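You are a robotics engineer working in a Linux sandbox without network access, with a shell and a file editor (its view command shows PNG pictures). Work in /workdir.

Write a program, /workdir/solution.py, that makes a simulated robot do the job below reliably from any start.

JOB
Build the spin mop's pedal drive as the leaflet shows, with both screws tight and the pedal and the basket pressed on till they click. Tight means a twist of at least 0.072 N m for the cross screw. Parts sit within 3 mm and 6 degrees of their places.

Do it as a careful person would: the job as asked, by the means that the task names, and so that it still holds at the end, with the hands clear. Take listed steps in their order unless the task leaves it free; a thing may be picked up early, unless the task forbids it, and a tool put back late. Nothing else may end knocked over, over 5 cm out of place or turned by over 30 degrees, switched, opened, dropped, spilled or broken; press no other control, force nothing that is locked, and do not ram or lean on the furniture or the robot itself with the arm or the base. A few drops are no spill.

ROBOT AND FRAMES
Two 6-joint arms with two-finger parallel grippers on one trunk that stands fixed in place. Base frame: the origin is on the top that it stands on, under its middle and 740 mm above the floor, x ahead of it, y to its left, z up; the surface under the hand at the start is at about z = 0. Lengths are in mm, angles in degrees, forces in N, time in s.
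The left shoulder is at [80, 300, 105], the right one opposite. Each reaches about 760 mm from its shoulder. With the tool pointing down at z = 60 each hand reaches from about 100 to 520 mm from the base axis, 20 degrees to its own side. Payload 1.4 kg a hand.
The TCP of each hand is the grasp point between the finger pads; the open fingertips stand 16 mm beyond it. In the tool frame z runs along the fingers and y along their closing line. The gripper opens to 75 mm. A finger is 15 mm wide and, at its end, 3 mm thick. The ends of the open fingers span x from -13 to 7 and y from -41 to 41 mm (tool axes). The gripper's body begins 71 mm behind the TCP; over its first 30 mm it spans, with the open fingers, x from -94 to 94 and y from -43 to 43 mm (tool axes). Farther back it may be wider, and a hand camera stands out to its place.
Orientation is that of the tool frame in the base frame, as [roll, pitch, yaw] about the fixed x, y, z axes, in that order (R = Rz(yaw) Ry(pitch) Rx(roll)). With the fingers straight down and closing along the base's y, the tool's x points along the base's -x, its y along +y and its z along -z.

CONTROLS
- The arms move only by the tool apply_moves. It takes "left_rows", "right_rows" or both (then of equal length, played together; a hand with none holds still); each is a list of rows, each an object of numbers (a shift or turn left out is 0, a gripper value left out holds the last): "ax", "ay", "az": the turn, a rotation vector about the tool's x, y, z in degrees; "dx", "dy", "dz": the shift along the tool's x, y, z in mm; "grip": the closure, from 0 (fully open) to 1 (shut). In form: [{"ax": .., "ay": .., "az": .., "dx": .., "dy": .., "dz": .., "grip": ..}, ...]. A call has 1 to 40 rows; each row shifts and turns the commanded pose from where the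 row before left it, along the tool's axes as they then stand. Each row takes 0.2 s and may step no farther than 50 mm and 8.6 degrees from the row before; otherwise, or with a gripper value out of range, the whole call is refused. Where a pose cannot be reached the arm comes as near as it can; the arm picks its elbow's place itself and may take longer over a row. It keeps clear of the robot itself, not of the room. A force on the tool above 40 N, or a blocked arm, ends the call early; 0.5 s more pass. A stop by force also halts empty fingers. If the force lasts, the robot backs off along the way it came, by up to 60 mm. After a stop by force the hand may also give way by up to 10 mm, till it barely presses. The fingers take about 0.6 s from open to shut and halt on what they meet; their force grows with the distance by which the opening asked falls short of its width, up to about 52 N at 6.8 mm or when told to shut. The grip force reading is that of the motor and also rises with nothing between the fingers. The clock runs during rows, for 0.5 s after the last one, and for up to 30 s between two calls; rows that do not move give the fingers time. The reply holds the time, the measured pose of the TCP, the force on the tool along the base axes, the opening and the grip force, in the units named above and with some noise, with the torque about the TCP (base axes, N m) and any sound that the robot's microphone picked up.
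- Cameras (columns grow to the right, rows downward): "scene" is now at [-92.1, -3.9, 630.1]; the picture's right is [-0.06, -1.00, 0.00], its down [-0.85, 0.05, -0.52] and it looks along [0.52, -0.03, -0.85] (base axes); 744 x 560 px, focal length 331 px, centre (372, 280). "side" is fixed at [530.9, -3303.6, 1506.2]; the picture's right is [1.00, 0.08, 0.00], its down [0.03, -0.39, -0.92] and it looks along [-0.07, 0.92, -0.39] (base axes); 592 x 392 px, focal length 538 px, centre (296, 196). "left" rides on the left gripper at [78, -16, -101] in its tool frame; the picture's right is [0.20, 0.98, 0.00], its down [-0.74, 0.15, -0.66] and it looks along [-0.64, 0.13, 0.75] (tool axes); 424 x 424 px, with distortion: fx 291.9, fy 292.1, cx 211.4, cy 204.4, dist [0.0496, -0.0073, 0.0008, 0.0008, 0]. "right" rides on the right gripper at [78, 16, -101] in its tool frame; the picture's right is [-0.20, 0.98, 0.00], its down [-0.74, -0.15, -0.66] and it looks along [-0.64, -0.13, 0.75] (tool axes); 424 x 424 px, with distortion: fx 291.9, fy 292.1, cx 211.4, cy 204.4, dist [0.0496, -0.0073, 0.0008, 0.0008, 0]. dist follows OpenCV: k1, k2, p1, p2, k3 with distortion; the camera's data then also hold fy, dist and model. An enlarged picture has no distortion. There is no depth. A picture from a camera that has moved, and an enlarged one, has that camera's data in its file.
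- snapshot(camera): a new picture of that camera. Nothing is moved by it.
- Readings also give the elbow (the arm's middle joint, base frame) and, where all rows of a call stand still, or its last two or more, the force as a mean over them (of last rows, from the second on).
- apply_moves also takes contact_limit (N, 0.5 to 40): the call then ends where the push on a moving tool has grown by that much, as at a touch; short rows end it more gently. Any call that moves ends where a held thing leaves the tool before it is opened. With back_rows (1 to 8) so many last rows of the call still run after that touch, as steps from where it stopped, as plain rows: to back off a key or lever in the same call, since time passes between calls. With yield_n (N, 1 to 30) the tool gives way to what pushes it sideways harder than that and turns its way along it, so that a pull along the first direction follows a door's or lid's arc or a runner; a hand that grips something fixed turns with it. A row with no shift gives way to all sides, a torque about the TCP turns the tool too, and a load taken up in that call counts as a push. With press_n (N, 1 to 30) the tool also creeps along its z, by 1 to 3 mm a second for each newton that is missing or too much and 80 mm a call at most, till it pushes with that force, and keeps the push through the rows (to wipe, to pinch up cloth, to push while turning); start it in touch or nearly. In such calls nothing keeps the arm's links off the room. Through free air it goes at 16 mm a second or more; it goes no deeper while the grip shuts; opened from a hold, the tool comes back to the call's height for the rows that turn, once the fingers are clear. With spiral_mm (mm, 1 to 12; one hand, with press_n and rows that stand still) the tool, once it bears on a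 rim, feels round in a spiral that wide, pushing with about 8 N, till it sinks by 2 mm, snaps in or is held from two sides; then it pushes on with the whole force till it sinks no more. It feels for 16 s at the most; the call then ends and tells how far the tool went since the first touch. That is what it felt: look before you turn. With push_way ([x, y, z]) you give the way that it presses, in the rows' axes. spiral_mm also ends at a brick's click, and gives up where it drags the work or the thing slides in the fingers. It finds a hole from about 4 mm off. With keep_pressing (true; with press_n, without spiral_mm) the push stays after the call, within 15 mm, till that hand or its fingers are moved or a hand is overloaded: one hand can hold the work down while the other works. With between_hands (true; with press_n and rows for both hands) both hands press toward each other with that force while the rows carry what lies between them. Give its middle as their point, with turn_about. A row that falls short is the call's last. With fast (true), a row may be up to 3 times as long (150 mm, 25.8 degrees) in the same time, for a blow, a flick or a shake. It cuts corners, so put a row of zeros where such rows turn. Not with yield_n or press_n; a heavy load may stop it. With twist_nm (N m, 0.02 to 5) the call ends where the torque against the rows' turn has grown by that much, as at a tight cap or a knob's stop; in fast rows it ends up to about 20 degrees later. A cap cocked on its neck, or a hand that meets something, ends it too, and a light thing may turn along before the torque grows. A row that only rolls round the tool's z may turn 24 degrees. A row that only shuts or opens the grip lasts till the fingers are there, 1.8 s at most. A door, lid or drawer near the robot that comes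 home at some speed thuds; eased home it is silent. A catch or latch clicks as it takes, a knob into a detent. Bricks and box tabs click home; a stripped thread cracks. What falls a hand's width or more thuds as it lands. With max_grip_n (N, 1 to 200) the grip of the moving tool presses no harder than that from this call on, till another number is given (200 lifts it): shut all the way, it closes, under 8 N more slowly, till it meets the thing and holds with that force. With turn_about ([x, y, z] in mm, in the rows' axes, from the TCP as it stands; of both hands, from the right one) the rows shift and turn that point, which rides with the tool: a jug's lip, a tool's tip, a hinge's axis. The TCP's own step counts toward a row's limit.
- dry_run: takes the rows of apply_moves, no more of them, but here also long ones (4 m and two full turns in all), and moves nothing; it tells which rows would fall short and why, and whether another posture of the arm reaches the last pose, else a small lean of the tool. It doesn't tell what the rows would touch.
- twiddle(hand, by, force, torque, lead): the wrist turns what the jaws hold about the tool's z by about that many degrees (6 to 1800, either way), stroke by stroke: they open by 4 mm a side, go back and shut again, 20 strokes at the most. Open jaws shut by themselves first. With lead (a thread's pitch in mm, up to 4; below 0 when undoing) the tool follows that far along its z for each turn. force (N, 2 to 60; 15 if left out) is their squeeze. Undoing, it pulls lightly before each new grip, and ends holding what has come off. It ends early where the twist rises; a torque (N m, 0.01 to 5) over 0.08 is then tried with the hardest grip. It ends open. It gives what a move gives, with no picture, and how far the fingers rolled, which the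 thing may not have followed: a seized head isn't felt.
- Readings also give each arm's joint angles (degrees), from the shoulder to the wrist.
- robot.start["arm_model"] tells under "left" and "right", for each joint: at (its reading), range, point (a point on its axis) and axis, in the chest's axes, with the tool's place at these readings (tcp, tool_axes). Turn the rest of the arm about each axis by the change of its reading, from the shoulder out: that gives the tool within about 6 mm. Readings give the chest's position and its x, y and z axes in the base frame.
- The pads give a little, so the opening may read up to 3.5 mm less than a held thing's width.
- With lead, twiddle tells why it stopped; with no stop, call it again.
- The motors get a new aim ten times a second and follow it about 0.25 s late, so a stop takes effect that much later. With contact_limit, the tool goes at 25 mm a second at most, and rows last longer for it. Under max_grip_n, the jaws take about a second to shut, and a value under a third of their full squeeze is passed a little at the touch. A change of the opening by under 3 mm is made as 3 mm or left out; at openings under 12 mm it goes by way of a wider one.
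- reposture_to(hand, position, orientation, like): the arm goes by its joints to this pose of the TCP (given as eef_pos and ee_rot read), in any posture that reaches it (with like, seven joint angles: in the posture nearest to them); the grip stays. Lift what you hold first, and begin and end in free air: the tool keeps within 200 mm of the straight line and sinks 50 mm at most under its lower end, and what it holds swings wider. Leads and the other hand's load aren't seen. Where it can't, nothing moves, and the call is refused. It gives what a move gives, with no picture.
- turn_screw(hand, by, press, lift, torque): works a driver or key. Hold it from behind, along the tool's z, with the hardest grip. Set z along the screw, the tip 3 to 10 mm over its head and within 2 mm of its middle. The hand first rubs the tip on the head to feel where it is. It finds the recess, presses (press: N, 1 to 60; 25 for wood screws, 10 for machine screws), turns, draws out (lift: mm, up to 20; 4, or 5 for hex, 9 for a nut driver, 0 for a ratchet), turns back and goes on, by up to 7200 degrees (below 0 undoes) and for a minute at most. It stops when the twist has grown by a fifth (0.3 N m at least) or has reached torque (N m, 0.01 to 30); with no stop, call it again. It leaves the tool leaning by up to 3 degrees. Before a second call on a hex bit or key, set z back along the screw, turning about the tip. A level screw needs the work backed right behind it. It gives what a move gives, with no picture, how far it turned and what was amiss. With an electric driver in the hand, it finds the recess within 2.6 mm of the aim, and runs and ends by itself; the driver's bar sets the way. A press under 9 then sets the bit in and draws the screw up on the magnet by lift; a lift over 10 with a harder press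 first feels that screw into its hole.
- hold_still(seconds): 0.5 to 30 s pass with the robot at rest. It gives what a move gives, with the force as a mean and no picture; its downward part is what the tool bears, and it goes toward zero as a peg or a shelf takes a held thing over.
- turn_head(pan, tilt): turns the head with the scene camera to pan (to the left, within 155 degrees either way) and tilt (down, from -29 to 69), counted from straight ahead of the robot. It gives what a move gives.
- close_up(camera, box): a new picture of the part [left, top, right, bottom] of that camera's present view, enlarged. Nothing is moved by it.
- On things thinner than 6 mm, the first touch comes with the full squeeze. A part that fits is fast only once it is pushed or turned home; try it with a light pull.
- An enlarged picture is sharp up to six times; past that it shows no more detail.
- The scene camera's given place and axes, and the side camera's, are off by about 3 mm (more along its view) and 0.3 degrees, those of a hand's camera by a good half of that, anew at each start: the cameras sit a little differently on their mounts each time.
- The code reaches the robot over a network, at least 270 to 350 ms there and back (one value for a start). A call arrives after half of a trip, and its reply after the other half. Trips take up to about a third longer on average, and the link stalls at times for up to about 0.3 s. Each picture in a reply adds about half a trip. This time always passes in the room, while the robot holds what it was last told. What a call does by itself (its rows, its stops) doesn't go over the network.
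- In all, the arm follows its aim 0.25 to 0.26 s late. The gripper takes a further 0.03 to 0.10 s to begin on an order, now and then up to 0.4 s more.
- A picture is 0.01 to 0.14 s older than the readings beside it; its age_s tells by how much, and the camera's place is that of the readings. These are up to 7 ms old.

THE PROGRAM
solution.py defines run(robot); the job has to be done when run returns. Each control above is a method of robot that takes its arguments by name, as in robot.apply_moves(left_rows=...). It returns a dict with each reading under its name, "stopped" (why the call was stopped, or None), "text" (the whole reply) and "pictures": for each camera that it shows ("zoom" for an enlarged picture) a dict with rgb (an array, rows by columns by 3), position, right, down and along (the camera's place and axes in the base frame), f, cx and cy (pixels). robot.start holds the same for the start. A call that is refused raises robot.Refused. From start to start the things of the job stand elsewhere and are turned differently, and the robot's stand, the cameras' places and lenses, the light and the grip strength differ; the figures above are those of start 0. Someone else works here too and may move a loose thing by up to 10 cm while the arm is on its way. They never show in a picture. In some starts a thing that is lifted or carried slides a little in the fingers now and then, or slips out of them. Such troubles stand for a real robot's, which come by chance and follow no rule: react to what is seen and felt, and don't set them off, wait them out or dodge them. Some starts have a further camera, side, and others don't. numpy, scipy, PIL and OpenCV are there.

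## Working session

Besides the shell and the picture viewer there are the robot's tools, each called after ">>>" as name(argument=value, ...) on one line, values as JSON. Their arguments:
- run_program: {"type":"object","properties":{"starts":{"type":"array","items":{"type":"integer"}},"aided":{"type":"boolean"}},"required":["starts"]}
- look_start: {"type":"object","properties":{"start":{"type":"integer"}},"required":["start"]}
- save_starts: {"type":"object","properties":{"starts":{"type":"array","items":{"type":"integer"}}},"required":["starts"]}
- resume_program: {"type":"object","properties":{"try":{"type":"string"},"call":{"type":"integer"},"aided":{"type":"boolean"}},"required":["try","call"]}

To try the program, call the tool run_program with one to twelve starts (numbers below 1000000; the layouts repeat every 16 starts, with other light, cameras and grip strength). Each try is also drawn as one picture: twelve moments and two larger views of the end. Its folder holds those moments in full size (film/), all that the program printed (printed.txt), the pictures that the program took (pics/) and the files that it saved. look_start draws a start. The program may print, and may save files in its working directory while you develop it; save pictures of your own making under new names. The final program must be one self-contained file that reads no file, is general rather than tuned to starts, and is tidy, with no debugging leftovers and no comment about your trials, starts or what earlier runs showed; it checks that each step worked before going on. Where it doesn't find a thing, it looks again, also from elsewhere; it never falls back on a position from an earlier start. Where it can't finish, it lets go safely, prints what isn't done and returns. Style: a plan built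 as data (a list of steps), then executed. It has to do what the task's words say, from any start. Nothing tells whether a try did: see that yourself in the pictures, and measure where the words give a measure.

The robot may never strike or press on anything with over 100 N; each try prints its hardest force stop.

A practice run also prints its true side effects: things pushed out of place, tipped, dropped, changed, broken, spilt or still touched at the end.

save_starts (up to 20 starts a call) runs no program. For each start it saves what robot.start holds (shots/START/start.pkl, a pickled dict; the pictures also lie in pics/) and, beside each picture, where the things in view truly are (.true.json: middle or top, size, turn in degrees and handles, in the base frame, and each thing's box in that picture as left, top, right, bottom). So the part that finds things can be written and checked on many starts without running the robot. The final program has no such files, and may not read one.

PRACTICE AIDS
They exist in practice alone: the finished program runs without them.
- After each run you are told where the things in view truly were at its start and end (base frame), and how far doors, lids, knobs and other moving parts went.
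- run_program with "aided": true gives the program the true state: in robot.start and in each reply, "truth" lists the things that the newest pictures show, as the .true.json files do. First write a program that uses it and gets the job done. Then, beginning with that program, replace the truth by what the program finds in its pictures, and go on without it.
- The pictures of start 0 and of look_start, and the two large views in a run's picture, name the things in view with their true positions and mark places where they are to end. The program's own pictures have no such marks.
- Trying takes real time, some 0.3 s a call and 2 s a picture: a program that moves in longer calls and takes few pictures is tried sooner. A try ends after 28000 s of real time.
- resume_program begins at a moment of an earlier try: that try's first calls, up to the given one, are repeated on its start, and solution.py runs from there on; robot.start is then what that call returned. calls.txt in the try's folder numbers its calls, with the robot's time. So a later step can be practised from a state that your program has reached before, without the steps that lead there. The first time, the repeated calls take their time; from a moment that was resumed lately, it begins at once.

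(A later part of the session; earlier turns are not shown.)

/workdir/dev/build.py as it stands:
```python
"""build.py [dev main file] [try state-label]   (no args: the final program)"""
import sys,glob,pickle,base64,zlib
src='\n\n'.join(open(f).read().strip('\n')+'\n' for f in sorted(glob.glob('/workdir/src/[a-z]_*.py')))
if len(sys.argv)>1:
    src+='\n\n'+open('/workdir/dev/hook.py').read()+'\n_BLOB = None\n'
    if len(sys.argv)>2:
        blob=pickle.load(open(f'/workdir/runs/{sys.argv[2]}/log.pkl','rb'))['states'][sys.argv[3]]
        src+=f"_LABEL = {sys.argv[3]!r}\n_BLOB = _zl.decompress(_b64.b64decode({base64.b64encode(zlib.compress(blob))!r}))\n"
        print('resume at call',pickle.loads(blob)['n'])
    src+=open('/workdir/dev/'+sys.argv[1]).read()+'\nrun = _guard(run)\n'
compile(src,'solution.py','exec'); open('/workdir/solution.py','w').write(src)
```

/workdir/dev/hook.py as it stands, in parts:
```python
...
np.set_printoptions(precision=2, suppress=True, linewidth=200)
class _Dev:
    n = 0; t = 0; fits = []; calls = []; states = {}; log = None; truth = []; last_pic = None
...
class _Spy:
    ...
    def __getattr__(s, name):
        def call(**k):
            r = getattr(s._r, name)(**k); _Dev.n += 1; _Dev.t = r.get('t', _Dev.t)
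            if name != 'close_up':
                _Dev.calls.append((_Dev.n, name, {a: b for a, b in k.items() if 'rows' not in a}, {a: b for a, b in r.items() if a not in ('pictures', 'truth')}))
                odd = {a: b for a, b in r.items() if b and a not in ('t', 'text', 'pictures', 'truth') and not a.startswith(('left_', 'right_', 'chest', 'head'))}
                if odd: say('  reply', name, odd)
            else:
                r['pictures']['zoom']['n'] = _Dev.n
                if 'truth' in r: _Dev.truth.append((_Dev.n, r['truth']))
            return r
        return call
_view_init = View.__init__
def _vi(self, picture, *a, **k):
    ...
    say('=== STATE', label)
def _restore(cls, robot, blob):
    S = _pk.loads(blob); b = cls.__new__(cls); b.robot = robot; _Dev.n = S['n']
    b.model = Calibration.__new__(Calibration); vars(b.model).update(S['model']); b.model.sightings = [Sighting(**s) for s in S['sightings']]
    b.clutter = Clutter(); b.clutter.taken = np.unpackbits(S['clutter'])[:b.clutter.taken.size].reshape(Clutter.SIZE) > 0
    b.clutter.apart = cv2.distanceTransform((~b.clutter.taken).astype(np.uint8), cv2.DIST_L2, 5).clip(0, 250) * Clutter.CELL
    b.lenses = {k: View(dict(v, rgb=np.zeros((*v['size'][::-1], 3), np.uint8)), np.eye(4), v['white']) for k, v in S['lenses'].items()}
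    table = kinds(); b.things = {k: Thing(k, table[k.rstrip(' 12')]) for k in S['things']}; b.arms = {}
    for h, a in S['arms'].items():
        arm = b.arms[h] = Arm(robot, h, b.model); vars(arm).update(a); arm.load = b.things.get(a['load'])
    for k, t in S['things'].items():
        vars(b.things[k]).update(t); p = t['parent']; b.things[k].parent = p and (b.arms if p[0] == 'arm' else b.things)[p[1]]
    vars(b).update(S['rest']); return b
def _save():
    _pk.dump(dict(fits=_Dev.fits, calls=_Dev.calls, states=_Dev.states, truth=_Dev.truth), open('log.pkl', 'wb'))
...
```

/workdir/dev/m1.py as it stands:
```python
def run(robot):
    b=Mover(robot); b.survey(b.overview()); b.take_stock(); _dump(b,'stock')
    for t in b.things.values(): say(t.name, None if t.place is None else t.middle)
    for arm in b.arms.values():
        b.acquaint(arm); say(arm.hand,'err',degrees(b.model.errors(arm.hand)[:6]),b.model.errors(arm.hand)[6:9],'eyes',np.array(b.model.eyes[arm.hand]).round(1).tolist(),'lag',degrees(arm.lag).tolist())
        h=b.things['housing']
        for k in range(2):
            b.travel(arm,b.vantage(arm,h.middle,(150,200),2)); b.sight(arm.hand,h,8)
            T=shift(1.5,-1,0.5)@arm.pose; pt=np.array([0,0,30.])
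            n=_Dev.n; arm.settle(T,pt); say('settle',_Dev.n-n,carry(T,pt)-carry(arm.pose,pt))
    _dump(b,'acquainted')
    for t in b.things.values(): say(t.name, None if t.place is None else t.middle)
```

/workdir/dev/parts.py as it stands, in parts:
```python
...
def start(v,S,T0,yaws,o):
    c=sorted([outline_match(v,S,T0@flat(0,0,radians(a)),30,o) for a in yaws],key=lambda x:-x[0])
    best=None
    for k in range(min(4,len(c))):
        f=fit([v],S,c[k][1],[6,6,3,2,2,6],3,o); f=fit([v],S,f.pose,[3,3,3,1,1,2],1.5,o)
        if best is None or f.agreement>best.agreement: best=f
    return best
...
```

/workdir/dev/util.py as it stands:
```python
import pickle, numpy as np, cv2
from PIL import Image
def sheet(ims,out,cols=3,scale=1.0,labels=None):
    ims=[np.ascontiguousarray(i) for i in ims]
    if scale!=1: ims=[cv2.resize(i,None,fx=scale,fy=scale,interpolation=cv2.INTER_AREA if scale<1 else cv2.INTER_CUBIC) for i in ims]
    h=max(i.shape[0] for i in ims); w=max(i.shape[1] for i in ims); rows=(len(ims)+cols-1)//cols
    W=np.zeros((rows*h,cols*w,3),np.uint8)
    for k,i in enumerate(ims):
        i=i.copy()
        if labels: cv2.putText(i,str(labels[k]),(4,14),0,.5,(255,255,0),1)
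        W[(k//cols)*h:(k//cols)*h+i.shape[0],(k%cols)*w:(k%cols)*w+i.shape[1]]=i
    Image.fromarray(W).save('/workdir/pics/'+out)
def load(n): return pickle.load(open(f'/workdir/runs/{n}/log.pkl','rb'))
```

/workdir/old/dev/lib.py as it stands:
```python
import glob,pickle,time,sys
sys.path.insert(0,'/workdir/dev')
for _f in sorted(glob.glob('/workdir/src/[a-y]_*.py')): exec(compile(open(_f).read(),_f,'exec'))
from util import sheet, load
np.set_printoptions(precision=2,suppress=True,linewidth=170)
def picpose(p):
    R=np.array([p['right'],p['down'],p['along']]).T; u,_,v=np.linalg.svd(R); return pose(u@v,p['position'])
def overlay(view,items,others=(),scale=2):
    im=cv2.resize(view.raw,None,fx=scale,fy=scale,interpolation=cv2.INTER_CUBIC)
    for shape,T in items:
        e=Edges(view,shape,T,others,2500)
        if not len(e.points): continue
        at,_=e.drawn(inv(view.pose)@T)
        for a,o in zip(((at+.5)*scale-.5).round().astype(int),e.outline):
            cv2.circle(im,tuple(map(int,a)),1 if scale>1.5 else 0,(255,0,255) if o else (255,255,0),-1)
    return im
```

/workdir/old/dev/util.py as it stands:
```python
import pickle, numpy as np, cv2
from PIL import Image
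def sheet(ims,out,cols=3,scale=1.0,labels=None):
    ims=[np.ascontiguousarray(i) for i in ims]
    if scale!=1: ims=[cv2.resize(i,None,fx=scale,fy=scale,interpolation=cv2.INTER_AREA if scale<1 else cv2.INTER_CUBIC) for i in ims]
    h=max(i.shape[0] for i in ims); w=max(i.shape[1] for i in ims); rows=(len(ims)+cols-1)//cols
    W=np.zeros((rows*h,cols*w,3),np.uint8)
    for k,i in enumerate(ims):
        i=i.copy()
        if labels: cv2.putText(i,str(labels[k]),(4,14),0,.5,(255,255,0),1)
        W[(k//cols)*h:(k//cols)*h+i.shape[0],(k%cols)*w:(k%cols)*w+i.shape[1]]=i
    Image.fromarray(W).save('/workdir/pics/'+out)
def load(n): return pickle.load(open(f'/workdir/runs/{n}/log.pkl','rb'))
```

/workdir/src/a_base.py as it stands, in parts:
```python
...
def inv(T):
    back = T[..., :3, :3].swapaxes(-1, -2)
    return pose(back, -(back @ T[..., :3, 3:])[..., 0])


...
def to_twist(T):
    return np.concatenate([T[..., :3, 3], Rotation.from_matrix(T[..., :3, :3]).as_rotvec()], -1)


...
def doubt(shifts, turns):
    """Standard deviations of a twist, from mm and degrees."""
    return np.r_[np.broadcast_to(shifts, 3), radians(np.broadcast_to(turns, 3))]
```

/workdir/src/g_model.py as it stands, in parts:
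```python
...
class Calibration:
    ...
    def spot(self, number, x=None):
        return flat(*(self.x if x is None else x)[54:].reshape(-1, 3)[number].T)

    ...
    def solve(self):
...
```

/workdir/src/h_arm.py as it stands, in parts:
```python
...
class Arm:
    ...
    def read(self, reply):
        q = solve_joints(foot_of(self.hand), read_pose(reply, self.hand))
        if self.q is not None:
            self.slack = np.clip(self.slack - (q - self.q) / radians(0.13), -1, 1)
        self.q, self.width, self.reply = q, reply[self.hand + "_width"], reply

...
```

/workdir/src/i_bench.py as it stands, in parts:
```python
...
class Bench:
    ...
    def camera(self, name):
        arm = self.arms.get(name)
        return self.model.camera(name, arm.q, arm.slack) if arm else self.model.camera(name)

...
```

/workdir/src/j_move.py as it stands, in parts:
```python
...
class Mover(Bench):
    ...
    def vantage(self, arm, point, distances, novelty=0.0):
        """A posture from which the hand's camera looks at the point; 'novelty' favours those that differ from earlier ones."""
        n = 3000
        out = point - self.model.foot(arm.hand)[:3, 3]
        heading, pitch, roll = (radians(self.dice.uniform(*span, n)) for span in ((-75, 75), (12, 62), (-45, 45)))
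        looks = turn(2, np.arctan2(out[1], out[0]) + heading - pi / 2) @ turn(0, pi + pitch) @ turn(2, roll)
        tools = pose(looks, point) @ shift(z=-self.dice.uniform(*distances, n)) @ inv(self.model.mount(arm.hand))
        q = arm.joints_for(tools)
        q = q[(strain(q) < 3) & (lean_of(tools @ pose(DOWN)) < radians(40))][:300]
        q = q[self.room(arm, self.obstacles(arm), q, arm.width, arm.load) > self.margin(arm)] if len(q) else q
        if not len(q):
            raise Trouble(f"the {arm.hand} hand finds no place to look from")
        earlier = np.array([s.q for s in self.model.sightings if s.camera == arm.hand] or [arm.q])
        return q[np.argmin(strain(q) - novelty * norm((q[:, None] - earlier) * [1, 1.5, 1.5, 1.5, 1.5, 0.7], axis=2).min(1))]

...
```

```bash
cd /workdir && sed -i 's/(12, 62), (-45, 45)))/(12, 62), (135, 225)))/; s/n = 3000/n = 1500/' src/j_move.py && cd dev && python simtest.py && python build.py m1.py
```

```text
8 [260.31 301.62 201.51] 0.005598545074462891
16 [ 260.31 -301.48  201.51] 0.01022791862487793
27 [-44.04  12.4   11.63 -45.47  -8.91  -0.55] [309.43  21.46  79.32] 0.034281015396118164
41 [-55.18  49.39 -43.88 -11.75  12.29  72.13] [ 332.72 -100.67   66.4 ] 0.06076693534851074
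68 [ -29.74   11.36   17.34  -59.28  -16.05 -110.34] [450.05  69.53  92.68] 0.08806777000427246
100 [ 37.4   -4.03  31.79 -54.27   4.35 -35.78] [289.67 -74.    75.8 ] 0.13008785247802734
123 [ 48.03  31.91 -11.96 -16.36 -29.56  86.81] [414.84 -85.88 105.7 ] 0.15028834342956543
149 [ 26.85  -5.35  39.24 -65.66  20.43 -38.33] [306.06 -81.19  74.16] 0.17343878746032715
```

>>> run_program(starts=[16,19,23], aided=true)

```text
start 16: the program ran to its end; ended at 99 s after 72 calls; force stops 0; side effects: none; picture: runs/012_start16/film.png
truly, at the start (base frame, mm): gear housing middle [406.0, -62.0, 18.0], turned -104.0 degrees; toothed bar middle [83.0, 128.0, 10.0], turned 140.0 degrees; return spring middle [401.0, 127.0, 12.0], turned 106.0 degrees; yellow gear middle [336.0, -227.0, 15.0], turned -73.0 degrees; red spindle middle [394.0, -335.0, 32.0], turned -108.0 degrees; white gear middle [275.0, 192.0, 15.0], turned 54.0 degrees; gear cover middle [410.0, 322.0, 19.0], turned 103.0 degrees; spin basket middle [543.0, -256.0, 31.0], turned 88.0 degrees; pedal middle [361.0, -454.0, 8.0], turned -17.0 degrees; screw block middle [249.0, -336.0, 6.0], turned -90.0 degrees; spring rest middle [401.0, 126.0, 5.0], turned -74.0 degrees; leaflet middle [615.0, 150.0, 133.0], turned -90.0 degrees; cross screwdriver middle [200.0, -60.0, 15.0], turned -121.0 degrees
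truly, at the end (base frame, mm): gear housing middle [406.0, -62.0, 18.0], turned -104.0 degrees; toothed bar middle [83.0, 128.0, 10.0], turned 140.0 degrees; return spring middle [401.0, 127.0, 12.0], turned 106.0 degrees; yellow gear middle [336.0, -227.0, 15.0], turned -73.0 degrees; red spindle middle [394.0, -335.0, 32.0], turned -108.0 degrees; white gear middle [275.0, 192.0, 15.0], turned 54.0 degrees; gear cover middle [410.0, 322.0, 19.0], turned 103.0 degrees; spin basket middle [543.0, -256.0, 31.0], turned 88.0 degrees; pedal middle [361.0, -454.0, 8.0], turned -17.0 degrees; cross screwdriver middle [200.0, -60.0, 15.0], turned -121.0 degrees; spring rest middle [401.0, 126.0, 5.0], turned -74.0 degrees; screw block middle [249.0, -336.0, 6.0], turned -90.0 degrees; leaflet middle [615.0, 150.0, 133.0], turned -90.0 degrees
Spy(robot))
         ~^^^^^^^^^^^^^
  File "solution.py", line 1496, in run
    b.acquaint(arm); say(arm.hand,'err',degrees(b.model.errors(arm.hand)[:6]),b.model.errors(arm.hand)[6:9],'eyes',np.array(b.model.eyes[arm.hand]).round(1).tolist(),'lag',degrees(arm.lag).tolist())
    ~~~~~~~~~~^^^^^
  File "solution.py", line 1396, in acquaint
    self.travel(arm, self.vantage(arm, target.middle, (210, 300), novelty=4.0 * (k > 0)), 30)
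                     ~~~~~~~~~~~~^^^^^^^^^^^^^^^^^^^^^^^^^^^^^^^^^^^^^^^^^^^^^^^^^^^^^^^
  File "solution.py", line 1382, in vantage
    raise Trouble(f"the {arm.hand} hand finds no place to look from")
<run_path>.Trouble: the right hand finds no place to look from

start 19: the program ran to its end; ended at 149 s after 95 calls; force stops 0; side effects: none; picture: runs/012_start19/film.png
truly, at the start (base frame, mm): gear housing middle [374.0, -93.0, 18.0], turned -94.0 degrees; toothed bar middle [350.0, 52.0, 10.0], turned 95.0 degrees; yellow gear middle [500.0, -215.0, 15.0], turned 138.0 degrees; red spindle middle [507.0, -321.0, 32.0], turned -177.0 degrees; white gear middle [200.0, 168.0, 15.0], turned 46.0 degrees; gear cover middle [424.0, 239.0, 19.0], turned 61.0 degrees; cross screw middle [441.0, -287.0, 3.0], turned 13.0 degrees; spin basket middle [441.0, -433.0, 31.0], turned 105.0 degrees; pedal middle [157.0, -206.0, 8.0], turned -99.0 degrees; screw block middle [242.0, -360.0, 6.0], turned -94.0 degrees; cross screwdriver middle [235.0, -185.0, 15.0], turned -91.0 degrees; spring rest middle [454.0, 72.0, 5.0], turned -89.0 degrees; leaflet middle [641.0, 99.0, 133.0], turned -94.0 degrees
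truly, at the end (base frame, mm): gear housing middle [374.0, -93.0, 18.0], turned -94.0 degrees; toothed bar middle [350.0, 52.0, 10.0], turned 95.0 degrees; return spring middle [454.0, 73.0, 12.0], turned 91.0 degrees; yellow gear middle [500.0, -215.0, 15.0], turned 138.0 degrees; red spindle middle [507.0, -321.0, 32.0], turned -177.0 degrees; white gear middle [200.0, 168.0, 15.0], turned 46.0 degrees; gear cover middle [424.0, 239.0, 19.0], turned 61.0 degrees; spin basket middle [441.0, -433.0, 31.0], turned 105.0 degrees; pedal middle [157.0, -206.0, 8.0], turned -99.0 degrees; cross screwdriver middle [235.0, -185.0, 15.0], turned -91.0 degrees; spring rest middle [454.0, 72.0, 5.0], turned -89.0 degrees; screw block middle [242.0, -360.0, 6.0], turned -94.0 degrees; leaflet middle [641.0, 99.0, 133.0], turned -94.0 degrees

start 23: the program ran to its end; ended at 127 s after 77 calls; force stops 0; side effects: none; picture: runs/012_start23/film.png
truly, at the start (base frame, mm): gear housing middle [406.0, -89.0, 18.0], turned 114.0 degrees; toothed bar middle [137.0, 98.0, 10.0], turned -109.0 degrees; return spring middle [458.0, 86.0, 12.0], turned 121.0 degrees; yellow gear middle [142.0, 6.0, 15.0], turned 127.0 degrees; red spindle middle [202.0, -227.0, 32.0], turned -136.0 degrees; white gear middle [335.0, 225.0, 15.0], turned 175.0 degrees; gear cover middle [280.0, 353.0, 19.0], turned 19.0 degrees; cross screw middle [361.0, -447.0, 3.0], turned -90.0 degrees; spin basket middle [369.0, -341.0, 31.0], turned -95.0 degrees; pedal middle [589.0, -246.0, 8.0], turned 121.0 degrees; screw block middle [258.0, -324.0, 6.0], turned -90.0 degrees; spring rest middle [459.0, 85.0, 5.0], turned -59.0 degrees; leaflet middle [625.0, 162.0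, 133.0], turned -90.0 degrees; cross screwdriver middle [238.0, -59.0, 15.0], turned -90.0 degrees
truly, at the end (base frame, mm): gear housing middle [406.0, -89.0, 18.0], turned 114.0 degrees; toothed bar middle [137.0, 98.0, 10.0], turned -109.0 degrees; return spring middle [458.0, 86.0, 12.0], turned 121.0 degrees; yellow gear middle [142.0, 6.0, 15.0], turned 127.0 degrees; red spindle middle [202.0, -227.0, 32.0], turned -136.0 degrees; white gear middle [335.0, 225.0, 15.0], turned 175.0 degrees; gear cover middle [280.0, 353.0, 19.0], turned 19.0 degrees; spin basket middle [369.0, -341.0, 31.0], turned -95.0 degrees; pedal middle [589.0, -246.0, 8.0], turned 121.0 degrees; cross screwdriver middle [238.0, -59.0, 15.0], turned -90.0 degrees; spring rest middle [459.0, 85.0, 5.0], turned -59.0 degrees; screw block middle [258.0, -324.0, 6.0], turned -90.0 degrees; leaflet middle [625.0, 162.0, 133.0], turned -90.0 degrees
```

```bash
cd /workdir && grep -v "fit scene" runs/012_start16/log.txt | cut -c1-330 | head -50; echo; grep -v "fit scene" runs/012_start19/log.txt | cut -c1-330; tail -3 runs/012_start19/calls.txt | cut -c1-200
```

```text
[24 27s]   reply apply_moves {"left joints allow a turn about the tool's z of": [130.0, -130.0]}
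[26 30s]   reply apply_moves {"right joints allow a turn about the tool's z of": [130.0, -130.0]}
[37 40s]   reply apply_moves {"left joints allow a turn about the tool's z of": [130.0, -130.0]}
[38 43s]   reply apply_moves {"right joints allow a turn about the tool's z of": [130.0, -130.0]}
[45 51s]   reply apply_moves {"left joints allow a turn about the tool's z of": [130.0, -130.0]}
[46 53s]   reply apply_moves {"right joints allow a turn about the tool's z of": [130.0, -130.0]}
[46 53s] === STATE stock
[46 53s] leaflet [594.85 141.6  132.09]
[46 53s] housing [405.82 -63.24  17.55]
[46 53s] cover [411.12 322.    18.5 ]
[46 53s] basket [ 542.5  -257.81   31.  ]
[46 53s] white gear [274.98 191.93  20.5 ]
[46 53s] yellow gear [ 335.27 -227.4    14.5 ]
[46 53s] spindle [ 392.59 -336.32   31.95]
[46 53s] bar [ 82.52 128.36   9.15]
[46 53s] pedal [ 360.62 -456.01   12.6 ]
[46 53s] rest [401.06 125.46   4.35]
[46 53s] spring None
[46 53s] screw 1 [ 179.37 -195.59    3.3 ]
[46 53s] screw 2 [ 251.01 -408.64    3.31]
[47 56s]   reply apply_moves {"left joints allow a turn about the tool's z of": [90.0, -160.0]}
[49 56s]   fit left cover 1.00/0.97 sh0.69 d [2.7 3.2 7.6] r [-1.4 -1.8  1.9]
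[50 61s]   reply apply_moves {"left joints allow a turn about the tool's z of": [40.0, -40.0]}
[52 61s]   fit left housing 0.88/0.86 sh0.66 d [-1.8 -1.6  0.7] r [-0.8  0.8  0.2]
[53 66s]   reply apply_moves {"left joints allow a turn about the tool's z of": [180.0, -60.0]}
[55 66s]   fit left cover 1.00/0.99 sh0.65 d [-2.2 -0.7  0.4] r [-0.1  0.3  0.1]
[56 75s]   reply apply_moves {"left joints allow a turn about the tool's z of": [10.0, -230.0]}
[58 75s]   fit left housing 0.91/0.95 sh0.78 d [-1.8 -0.2 -0.7] r [-0.   0.5 -0.2]
[58 75s]   fit left yellow gear 0.00/0.00 sh0.00 d [0. 0. 0.] r [0. 0. 0.]
[58 75s] left err [-0.51  0.62  0.76  0.96  1.32 -1.89] [ 8.38 -1.81 -0.38] eyes [[74.7, -14.9, -101.7], [74.8, -15.0, -101.7], [74.9, -14.9, -101.7], [75.1, -14.9, -101.3]] lag [[-0.10999930942456797, -0.4774067948439307, -0.5373625197356183, -0.18999999999999997, -0.41781075497170306, -0.366743554827885], [0.34405081636696716,
[59 83s]   reply apply_moves {"left joints allow a turn about the tool's z of": [200.0, -40.0]}
[60 83s]   fit left housing 0.93/0.90 sh0.61 d [-0.5  0.4 -0. ] r [-0.2 -0.1 -0. ]
[61 84s]   reply apply_moves {"left joints allow a turn about the tool's z of": [200.0, -40.0]}
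[62 86s]   reply apply_moves {"left joints allow a turn about the tool's z of": [200.0, -40.0]}
[63 87s]   reply apply_moves {"left joints allow a turn about the tool's z of": [200.0, -40.0]}
[64 88s]   reply apply_moves {"left joints allow a turn about the tool's z of": [200.0, -40.0]}
[64 88s] settle 4 [ 0.39 -0.28  0.06]
[65 92s]   reply apply_moves {"left joints allow a turn about the tool's z of": [130.0, -110.0]}
[66 92s]   fit left housing 0.92/0.94 sh0.76 d [ 0.2 -0.6  0.2] r [-0.1  0.3 -0.2]
[67 93s]   reply apply_moves {"left joints allow a turn about the tool's z of": [130.0, -110.0]}
[68 94s]   reply apply_moves {"left joints allow a turn about the tool's z of": [130.0, -110.0]}
[69 96s]   reply apply_moves {"left joints allow a turn about the tool's z of": [130.0, -110.0]}
[70 96s]   reply apply_moves {"left joints allow a turn about the tool's z of": [130.0, -110.0]}
[71 98s]   reply apply_moves {"left joints allow a turn about the tool's z of": [130.0, -110.0]}
[72 99s]   reply apply_moves {"left joints allow a turn about the tool's z of": [130.0, -110.0]}
[72 99s] settle 6 [-0.04 -0.03  0.64]
[72 99s] Traceback (most recent call last):
  File "solution.py", line 1486, in run
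    try: f(_Spy(robot))
         ~^^^^^^^^^^^^^

[22 29s]   reply apply_moves {"left joints allow a turn about the tool's z of": [130.0, -130.0]}
[24 32s]   reply apply_moves {"right joints allow a turn about the tool's z of": [130.0, -130.0]}
[36 46s]   reply apply_moves {"left joints allow a turn about the tool's z of": [130.0, -130.0]}
[37 48s]   reply apply_moves {"right joints allow a turn about the tool's z of": [130.0, -130.0]}
[44 56s]   reply apply_moves {"left joints allow a turn about the tool's z of": [130.0, -130.0]}
[45 59s]   reply apply_moves {"right joints allow a turn about the tool's z of": [130.0, -130.0]}
[45 59s] === STATE stock
[45 59s] leaflet [606.04  97.33 132.09]
[45 59s] housing [373.71 -97.75  17.55]
[45 59s] cover [423.99 235.32  18.5 ]
[45 59s] basket [ 440.75 -438.5    31.  ]
[45 59s] white gear [199.16 163.77  20.5 ]
[45 59s] yellow gear [ 500.1  -220.17   14.5 ]
[45 59s] spindle [ 506.94 -325.84   31.95]
[45 59s] bar [349.04  47.29   9.15]
[45 59s] pedal [ 156.95 -211.6    12.6 ]
[45 59s] rest [453.75  67.57   4.35]
[45 59s] spring None
[45 59s] screw 1 [  72.34 -170.23    3.3 ]
[45 59s] screw 2 [ 440.73 -291.94    3.3 ]
[46 62s]   reply apply_moves {"left joints allow a turn about the tool's z of": [100.0, -150.0]}
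[48 62s]   fit left cover 1.00/0.98 sh0.71 d [2.6 1.1 4.7] r [ 0.8 -1.5 -1.9]
[48 62s]   fit left rest 0.94/0.90 sh1.00 d [ 7.2 -6.5 -5. ] r [2.8 0.1 0.4]
[49 67s]   reply apply_moves {"left joints allow a turn about the tool's z of": [30.0, -40.0]}
[51 67s]   fit left housing 0.93/0.88 sh0.63 d [ 2.7 -0.8  2.3] r [-0.7  0.5 -0.1]
[51 67s]   fit left rest 0.98/0.95 sh0.26 d [ 4.4  2.8 -3. ] r [-3.5  0.6 -3.6]
[52 71s]   reply apply_moves {"left joints allow a turn about the tool's z of": [220.0, -20.0]}
[54 71s]   fit left cover 0.99/0.96 sh0.72 d [-0.9  1.1  0.2] r [0.2 0.1 0.1]
[55 80s]   reply apply_moves {"left joints allow a turn about the tool's z of": [20.0, -220.0]}
[57 80s]   fit left housing 0.82/0.89 sh0.80 d [-1.5 -2.2 -0.2] r [ 0.  -0.2 -0.2]
[57 80s] left err [-0.11  0.7   1.16  0.1  -0.62  2.5 ] [5.82 1.63 3.45] eyes [[76.9, -16.6, -102.2], [76.7, -16.8, -101.8], [76.6, -16.6, -102.6], [76.8, -16.7, -102.2]] lag [[-0.1813833001870098, -0.4181909173903774, -0.319322707671295, -0.14690200760790842, -0.37616603785836045, -0.377300467389185], [0.2931381568724022, 0.429
[58 87s]   reply apply_moves {"left joints allow a turn about the tool's z of": [190.0, -40.0]}
[59 87s]   fit left housing 0.94/0.89 sh0.56 d [-0.9  2.8  0.3] r [-0.3  0.2  0.1]
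[60 89s]   reply apply_moves {"left joints allow a turn about the tool's z of": [190.0, -40.0]}
[61 90s]   reply apply_moves {"left joints allow a turn about the tool's z of": [190.0, -40.0]}
[62 92s]   reply apply_moves {"left joints allow a turn about the tool's z of": [190.0, -40.0]}
[62 92s] settle 3 [ 0.1   0.26 -0.64]
[63 94s]   reply apply_moves {"left joints allow a turn about the tool's z of": [190.0, -50.0]}
[64 94s]   fit left housing 0.88/0.89 sh0.60 d [-0.2  0.2 -0.3] r [-0.1  0.1 -0. ]
[65 96s]   reply apply_moves {"left joints allow a turn about the tool's z of": [190.0, -50.0]}
[66 97s]   reply apply_moves {"left joints allow a turn about the tool's z of": [190.0, -50.0]}
[67 98s]   reply apply_moves {"left joints allow a turn about the tool's z of": [190.0, -50.0]}
[68 100s]   reply apply_moves {"left joints allow a turn about the tool's z of": [190.0, -50.0]}
[69 101s]   reply apply_moves {"left joints allow a turn about the tool's z of": [190.0, -50.0]}
[70 102s]   reply apply_moves {"left joints allow a turn about the tool's z of": [190.0, -50.0]}
[70 102s] settle 6 [ 0.27 -0.32 -0.69]
[71 106s]   reply apply_moves {"left joints allow a turn about the tool's z of": [130.0, -130.0]}
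[72 110s]   reply apply_moves {"right joints allow a turn about the tool's z of": [240.0, -10.0]}
[74 110s]   fit right housing 0.78/0.87 sh0.76 d [ 2.6  2.6 -3.1] r [ 0.6  2.6 -2.9]
[74 110s]   fit right housing 0.78/0.87 sh0.76 d [ 0.  0. -0.] r [0. 0. 0.]
[74 110s]   fit right cover 0.53/0.66 sh0.14 d [2.4 2.8 0.3] r [-0.  -0.4  1.7]
[74 110s]   fit right cover 0.53/0.66 sh0.14 d [-0.  -0.  -0.1] r [-0.  -0.1  0. ]
[74 110s]   fit right white gear 0.42/0.35 sh0.91 d [-12.4  25.7  -3.2] r [-1.7 -1.6  7.2]
[74 110s]   fit right white gear 0.32/0.34 sh0.89 d [ 0.7 -2.3 -0. ] r [-1.6 -0.8  3.4]
[74 110s]   fit right bar 1.00/0.99 sh0.53 d [-1.1  5.6 -2. ] r [-0.7  0.3  0.6]
[74 110s]   fit right rest 0.96/0.85 sh0.58 d [ 1.   3.1 -1.8] r [-1.3 -1.1 -1.5]
[75 118s]   reply apply_moves {"right joints allow a turn about the tool's z of": [20.0, -220.0]}
[77 118s]   fit right housing 0.92/0.87 sh0.72 d [-0.5 -5.2  3.1] r [ 0.9  0.1 -0.1]
[77 118s]   fit right yellow gear 0.90/0.79 sh1.00 d [ 2.1 -2.2 -0.4] r [-0.5 -1.3  0.3]
[77 118s]   fit right yellow gear 0.88/0.78 sh1.00 d [ 0.8 -0.7 -0.3] r [-0.3 -0.2 -0.3]
[77 118s]   fit right spindle 0.00/0.00 sh0.00 d [0. 0. 0.] r [0. 0. 0.]
[78 123s]   reply apply_moves {"right joints allow a turn about the tool's z of": [90.0, -160.0]}
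[80 123s]   fit right housing 0.96/0.84 sh0.59 d [ 1.1 -0.4  2.1] r [0.  0.2 0.3]
[80 123s]   fit right yellow gear 0.00/0.00 sh0.00 d [0. 0. 0.] r [0. 0. 0.]
[80 123s]   fit right bar 0.92/0.88 sh1.00 d [ 2.6  2.7 -1.2] r [-0.4 -0.5 -0.7]
[80 123s]   fit right rest 0.87/0.88 sh0.99 d [ 2.9  2.8 -1.8] r [-3.  -0.  -0.2]
[81 129s]   reply apply_moves {"right joints allow a turn about the tool's z of": [150.0, -90.0]}
[83 129s]   fit right housing 0.96/0.91 sh0.61 d [-0.9 -1.8 -0.7] r [-0.5  0.8  0. ]
[83 129s]   fit right bar 0.53/0.52 sh0.18 d [-0.6 -1.9  0.5] r [3.9 0.2 0.4]
[83 129s]   fit right bar 0.56/0.57 sh0.19 d [ 0.  -0.5  0.4] r [2.9 0.4 0.2]
[83 129s]   fit right rest 0.55/0.40 sh0.70 d [ -1.5 -19.8  -1.8] r [-2.7  1.2 -0.7]
[83 129s]   fit right rest 0.54/0.36 sh0.71 d [-0.4  0.6 -0.2] r [-1.7  0.6 -1.2]
[83 129s] right err [-0.01  0.62 -1.08 -1.3   0.08  3.2 ] [-9.54 -2.29 -2.75] eyes [[75.5, 15.0, -101.0], [75.7, 15.2, -100.9], [75.7, 15.0, -101.0], [75.8, 15.0, -101.2]] lag [[-0.23388681572308037, -0.5149351355677652, -0.3145555754028846, -0.20397838250129158, -0.3891296009417516, -0.23201732481759127], [0.1975468492260953, 0
[84 133s]   reply apply_moves {"right joints allow a turn about the tool's z of": [150.0, -100.0]}
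[85 133s]   fit right housing 0.84/0.85 sh0.61 d [-0.4  0.8  0.3] r [0.2 0.5 0. ]
[85 133s]   fit right housing 0.84/0.85 sh0.61 d [-0. -0.  0.] r [-0.  0. -0.]
[86 135s]   reply apply_moves {"right joints allow a turn about the tool's z of": [150.0, -100.0]}
[87 136s]   reply apply_moves {"right joints allow a turn about the tool's z of": [150.0, -100.0]}
[88 137s]   reply apply_moves {"right joints allow a turn about the tool's z of": [150.0, -100.0]}
[89 138s]   reply apply_moves {"right joints allow a turn about the tool's z of": [150.0, -100.0]}
[90 139s]   reply apply_moves {"right joints allow a turn about the tool's z of": [150.0, -100.0]}
[90 139s] settle 5 [-0.09 -0.34 -0.6 ]
[91 144s]   reply apply_moves {"right joints allow a turn about the tool's z of": [60.0, -180.0]}
[92 144s]   fit right housing 0.92/0.94 sh0.65 d [ 0.4 -1.8 -1.2] r [ 0.2 -0.4  0.1]
[93 146s]   reply apply_moves {"right joints allow a turn about the tool's z of": [60.0, -180.0]}
[94 148s]   reply apply_moves {"right joints allow a turn about the tool's z of": [60.0, -180.0]}
[95 149s]   reply apply_moves {"right joints allow a turn about the tool's z of": [60.0, -180.0]}
[95 149s] settle 3 [0.26 0.35 0.5 ]
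[95 149s] === STATE acquainted
[95 149s] leaflet [606.04  97.33 132.09]
[95 149s] housing [374.67 -95.65  17.29]
[95 149s] cover [423.99 238.54  18.5 ]
[95 149s] basket [ 442.57 -435.51   31.  ]
[95 149s] white gear [199.55 166.32  20.5 ]
[95 149s] yellow gear [ 501.57 -217.16   14.5 ]
[95 149s] spindle [ 508.55 -322.69   31.95]
[95 149s] bar [349.73  50.31   9.15]
[95 149s] pedal [ 158.19 -209.23   12.6 ]
[95 149s] rest [455.13  70.63   4.35]
[95 149s] spring None
[95 149s] screw 1 [  73.47 -168.05    3.3 ]
[95 149s] screw 2 [ 442.24 -288.93    3.3 ]
[95 149s] cpu 27.225102054
93 146.4 s apply_moves
94 147.5 s apply_moves
95 148.7 s apply_moves
```

```bash
cd /workdir && sed -i "s/a.startswith(('left_', 'right_', 'chest', 'head'))}/a.startswith(('left_', 'right_', 'chest', 'head')) and 'allow a turn' not in a}/" dev/hook.py && cat >> dev/lib.py <<'E'
exec(open('/workdir/dev/hook.py').read().split('_view_init = View')[0].split('class _Dev')[0])
def restore(run,label,cls=None):
    """Bench state of a try, with a dummy robot."""
    src=open('/workdir/dev/hook.py').read(); g=dict(globals()); exec(src[src.index('class _Dev'):src.index('def say')]+src[src.index('def _restore'):src.index('def _save')],g)
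    class R: start=pickle.load(open('/workdir/shots/0/start.pkl','rb'))
    return g['_restore'](cls or globals().get('Builder',Mover),R,load(run)['states'][label])
E
cd dev && cat > t6.py <<'E'
from lib import *
for run in sys.argv[1:]:
  L=load(run); lab=list(L['states'])[-1]
  for loose in (0.3,5):
    b=restore(run,lab); m=b.model
    for o in (12,36): m.doubt[o:o+3]=loose
    m.solve(); m.solve()
    res=np.array([to_twist(inv(m.spot(s.spot)@s.lie)@m.camera(s.camera,s.q,s.slack)@s.local) for s in m.sightings if s.camera!='scene' and s.covariance[0,0]<.3])
    print(run,lab,loose,len(res),'mount',m.x[12:15],m.x[36:39],'rms',res[:,:3].std(0),degrees(res[:,3:].std(0)),'feet',m.x[6:9],m.x[30:33])
E
python t6.py 012_start19 012_start23; grep -A3 Trace ../runs/012_start23/log.txt | head; grep " err " ../runs/012_start23/log.txt | cut -c1-250
```

```text
012_start19 acquainted 0.3 12 mount [ 0.51 -0.41 -0.02] [ 0.3   0.26 -0.07] rms [0.56 0.25 0.4 ] [0.14 0.19 0.1 ] feet [ 4.71  1.1  -1.87] [-7.87 -2.07 -1.89]
012_start19 acquainted 5 12 mount [ 1.07 -0.91 -0.25] [ 0.93  0.72 -1.71] rms [0.44 0.32 0.41] [0.14 0.17 0.1 ] feet [ 4.8   1.21 -2.06] [-6.8  -1.1  -2.92]
012_start23 acquainted 0.3 12 mount [ 0.73 -0.22 -0.06] [ 0.44  0.39 -0.06] rms [0.41 0.4  0.37] [0.19 0.14 0.08] feet [10.89  5.98 -0.56] [19.18  0.52 -0.93]
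012_start23 acquainted 5 12 mount [ 1.54 -0.47 -1.02] [ 1.04  0.82 -1.24] rms [0.28 0.18 0.32] [0.19 0.12 0.08] feet [11.28  5.88 -2.5 ] [19.63  0.76 -3.73]
[44 55s] left err [ 0.04  0.19  1.44  1.21 -1.5   2.99] [11.01  5.55  0.92] eyes [[75.1, -14.6, -103.1], [75.3, -14.8, -102.8], [75.8, -14.6, -102.8], [75.2, -14.7, -102.4]] lag [[-0.4506218296171784, -0.5327379294130832, -0.2775278548058025, -0.0300
[69 110s] right err [-0.55  0.03  1.41  3.61  1.11  3.21] [18.53  0.34 -1.18] eyes [[76.7, 14.7, -101.8], [76.3, 15.0, -101.5], [76.3, 15.0, -101.5], [76.6, 15.0, -101.7], [76.5, 14.9, -101.4]] lag [[-0.19912849047463757, -0.4958777439596569, -0.3843
```

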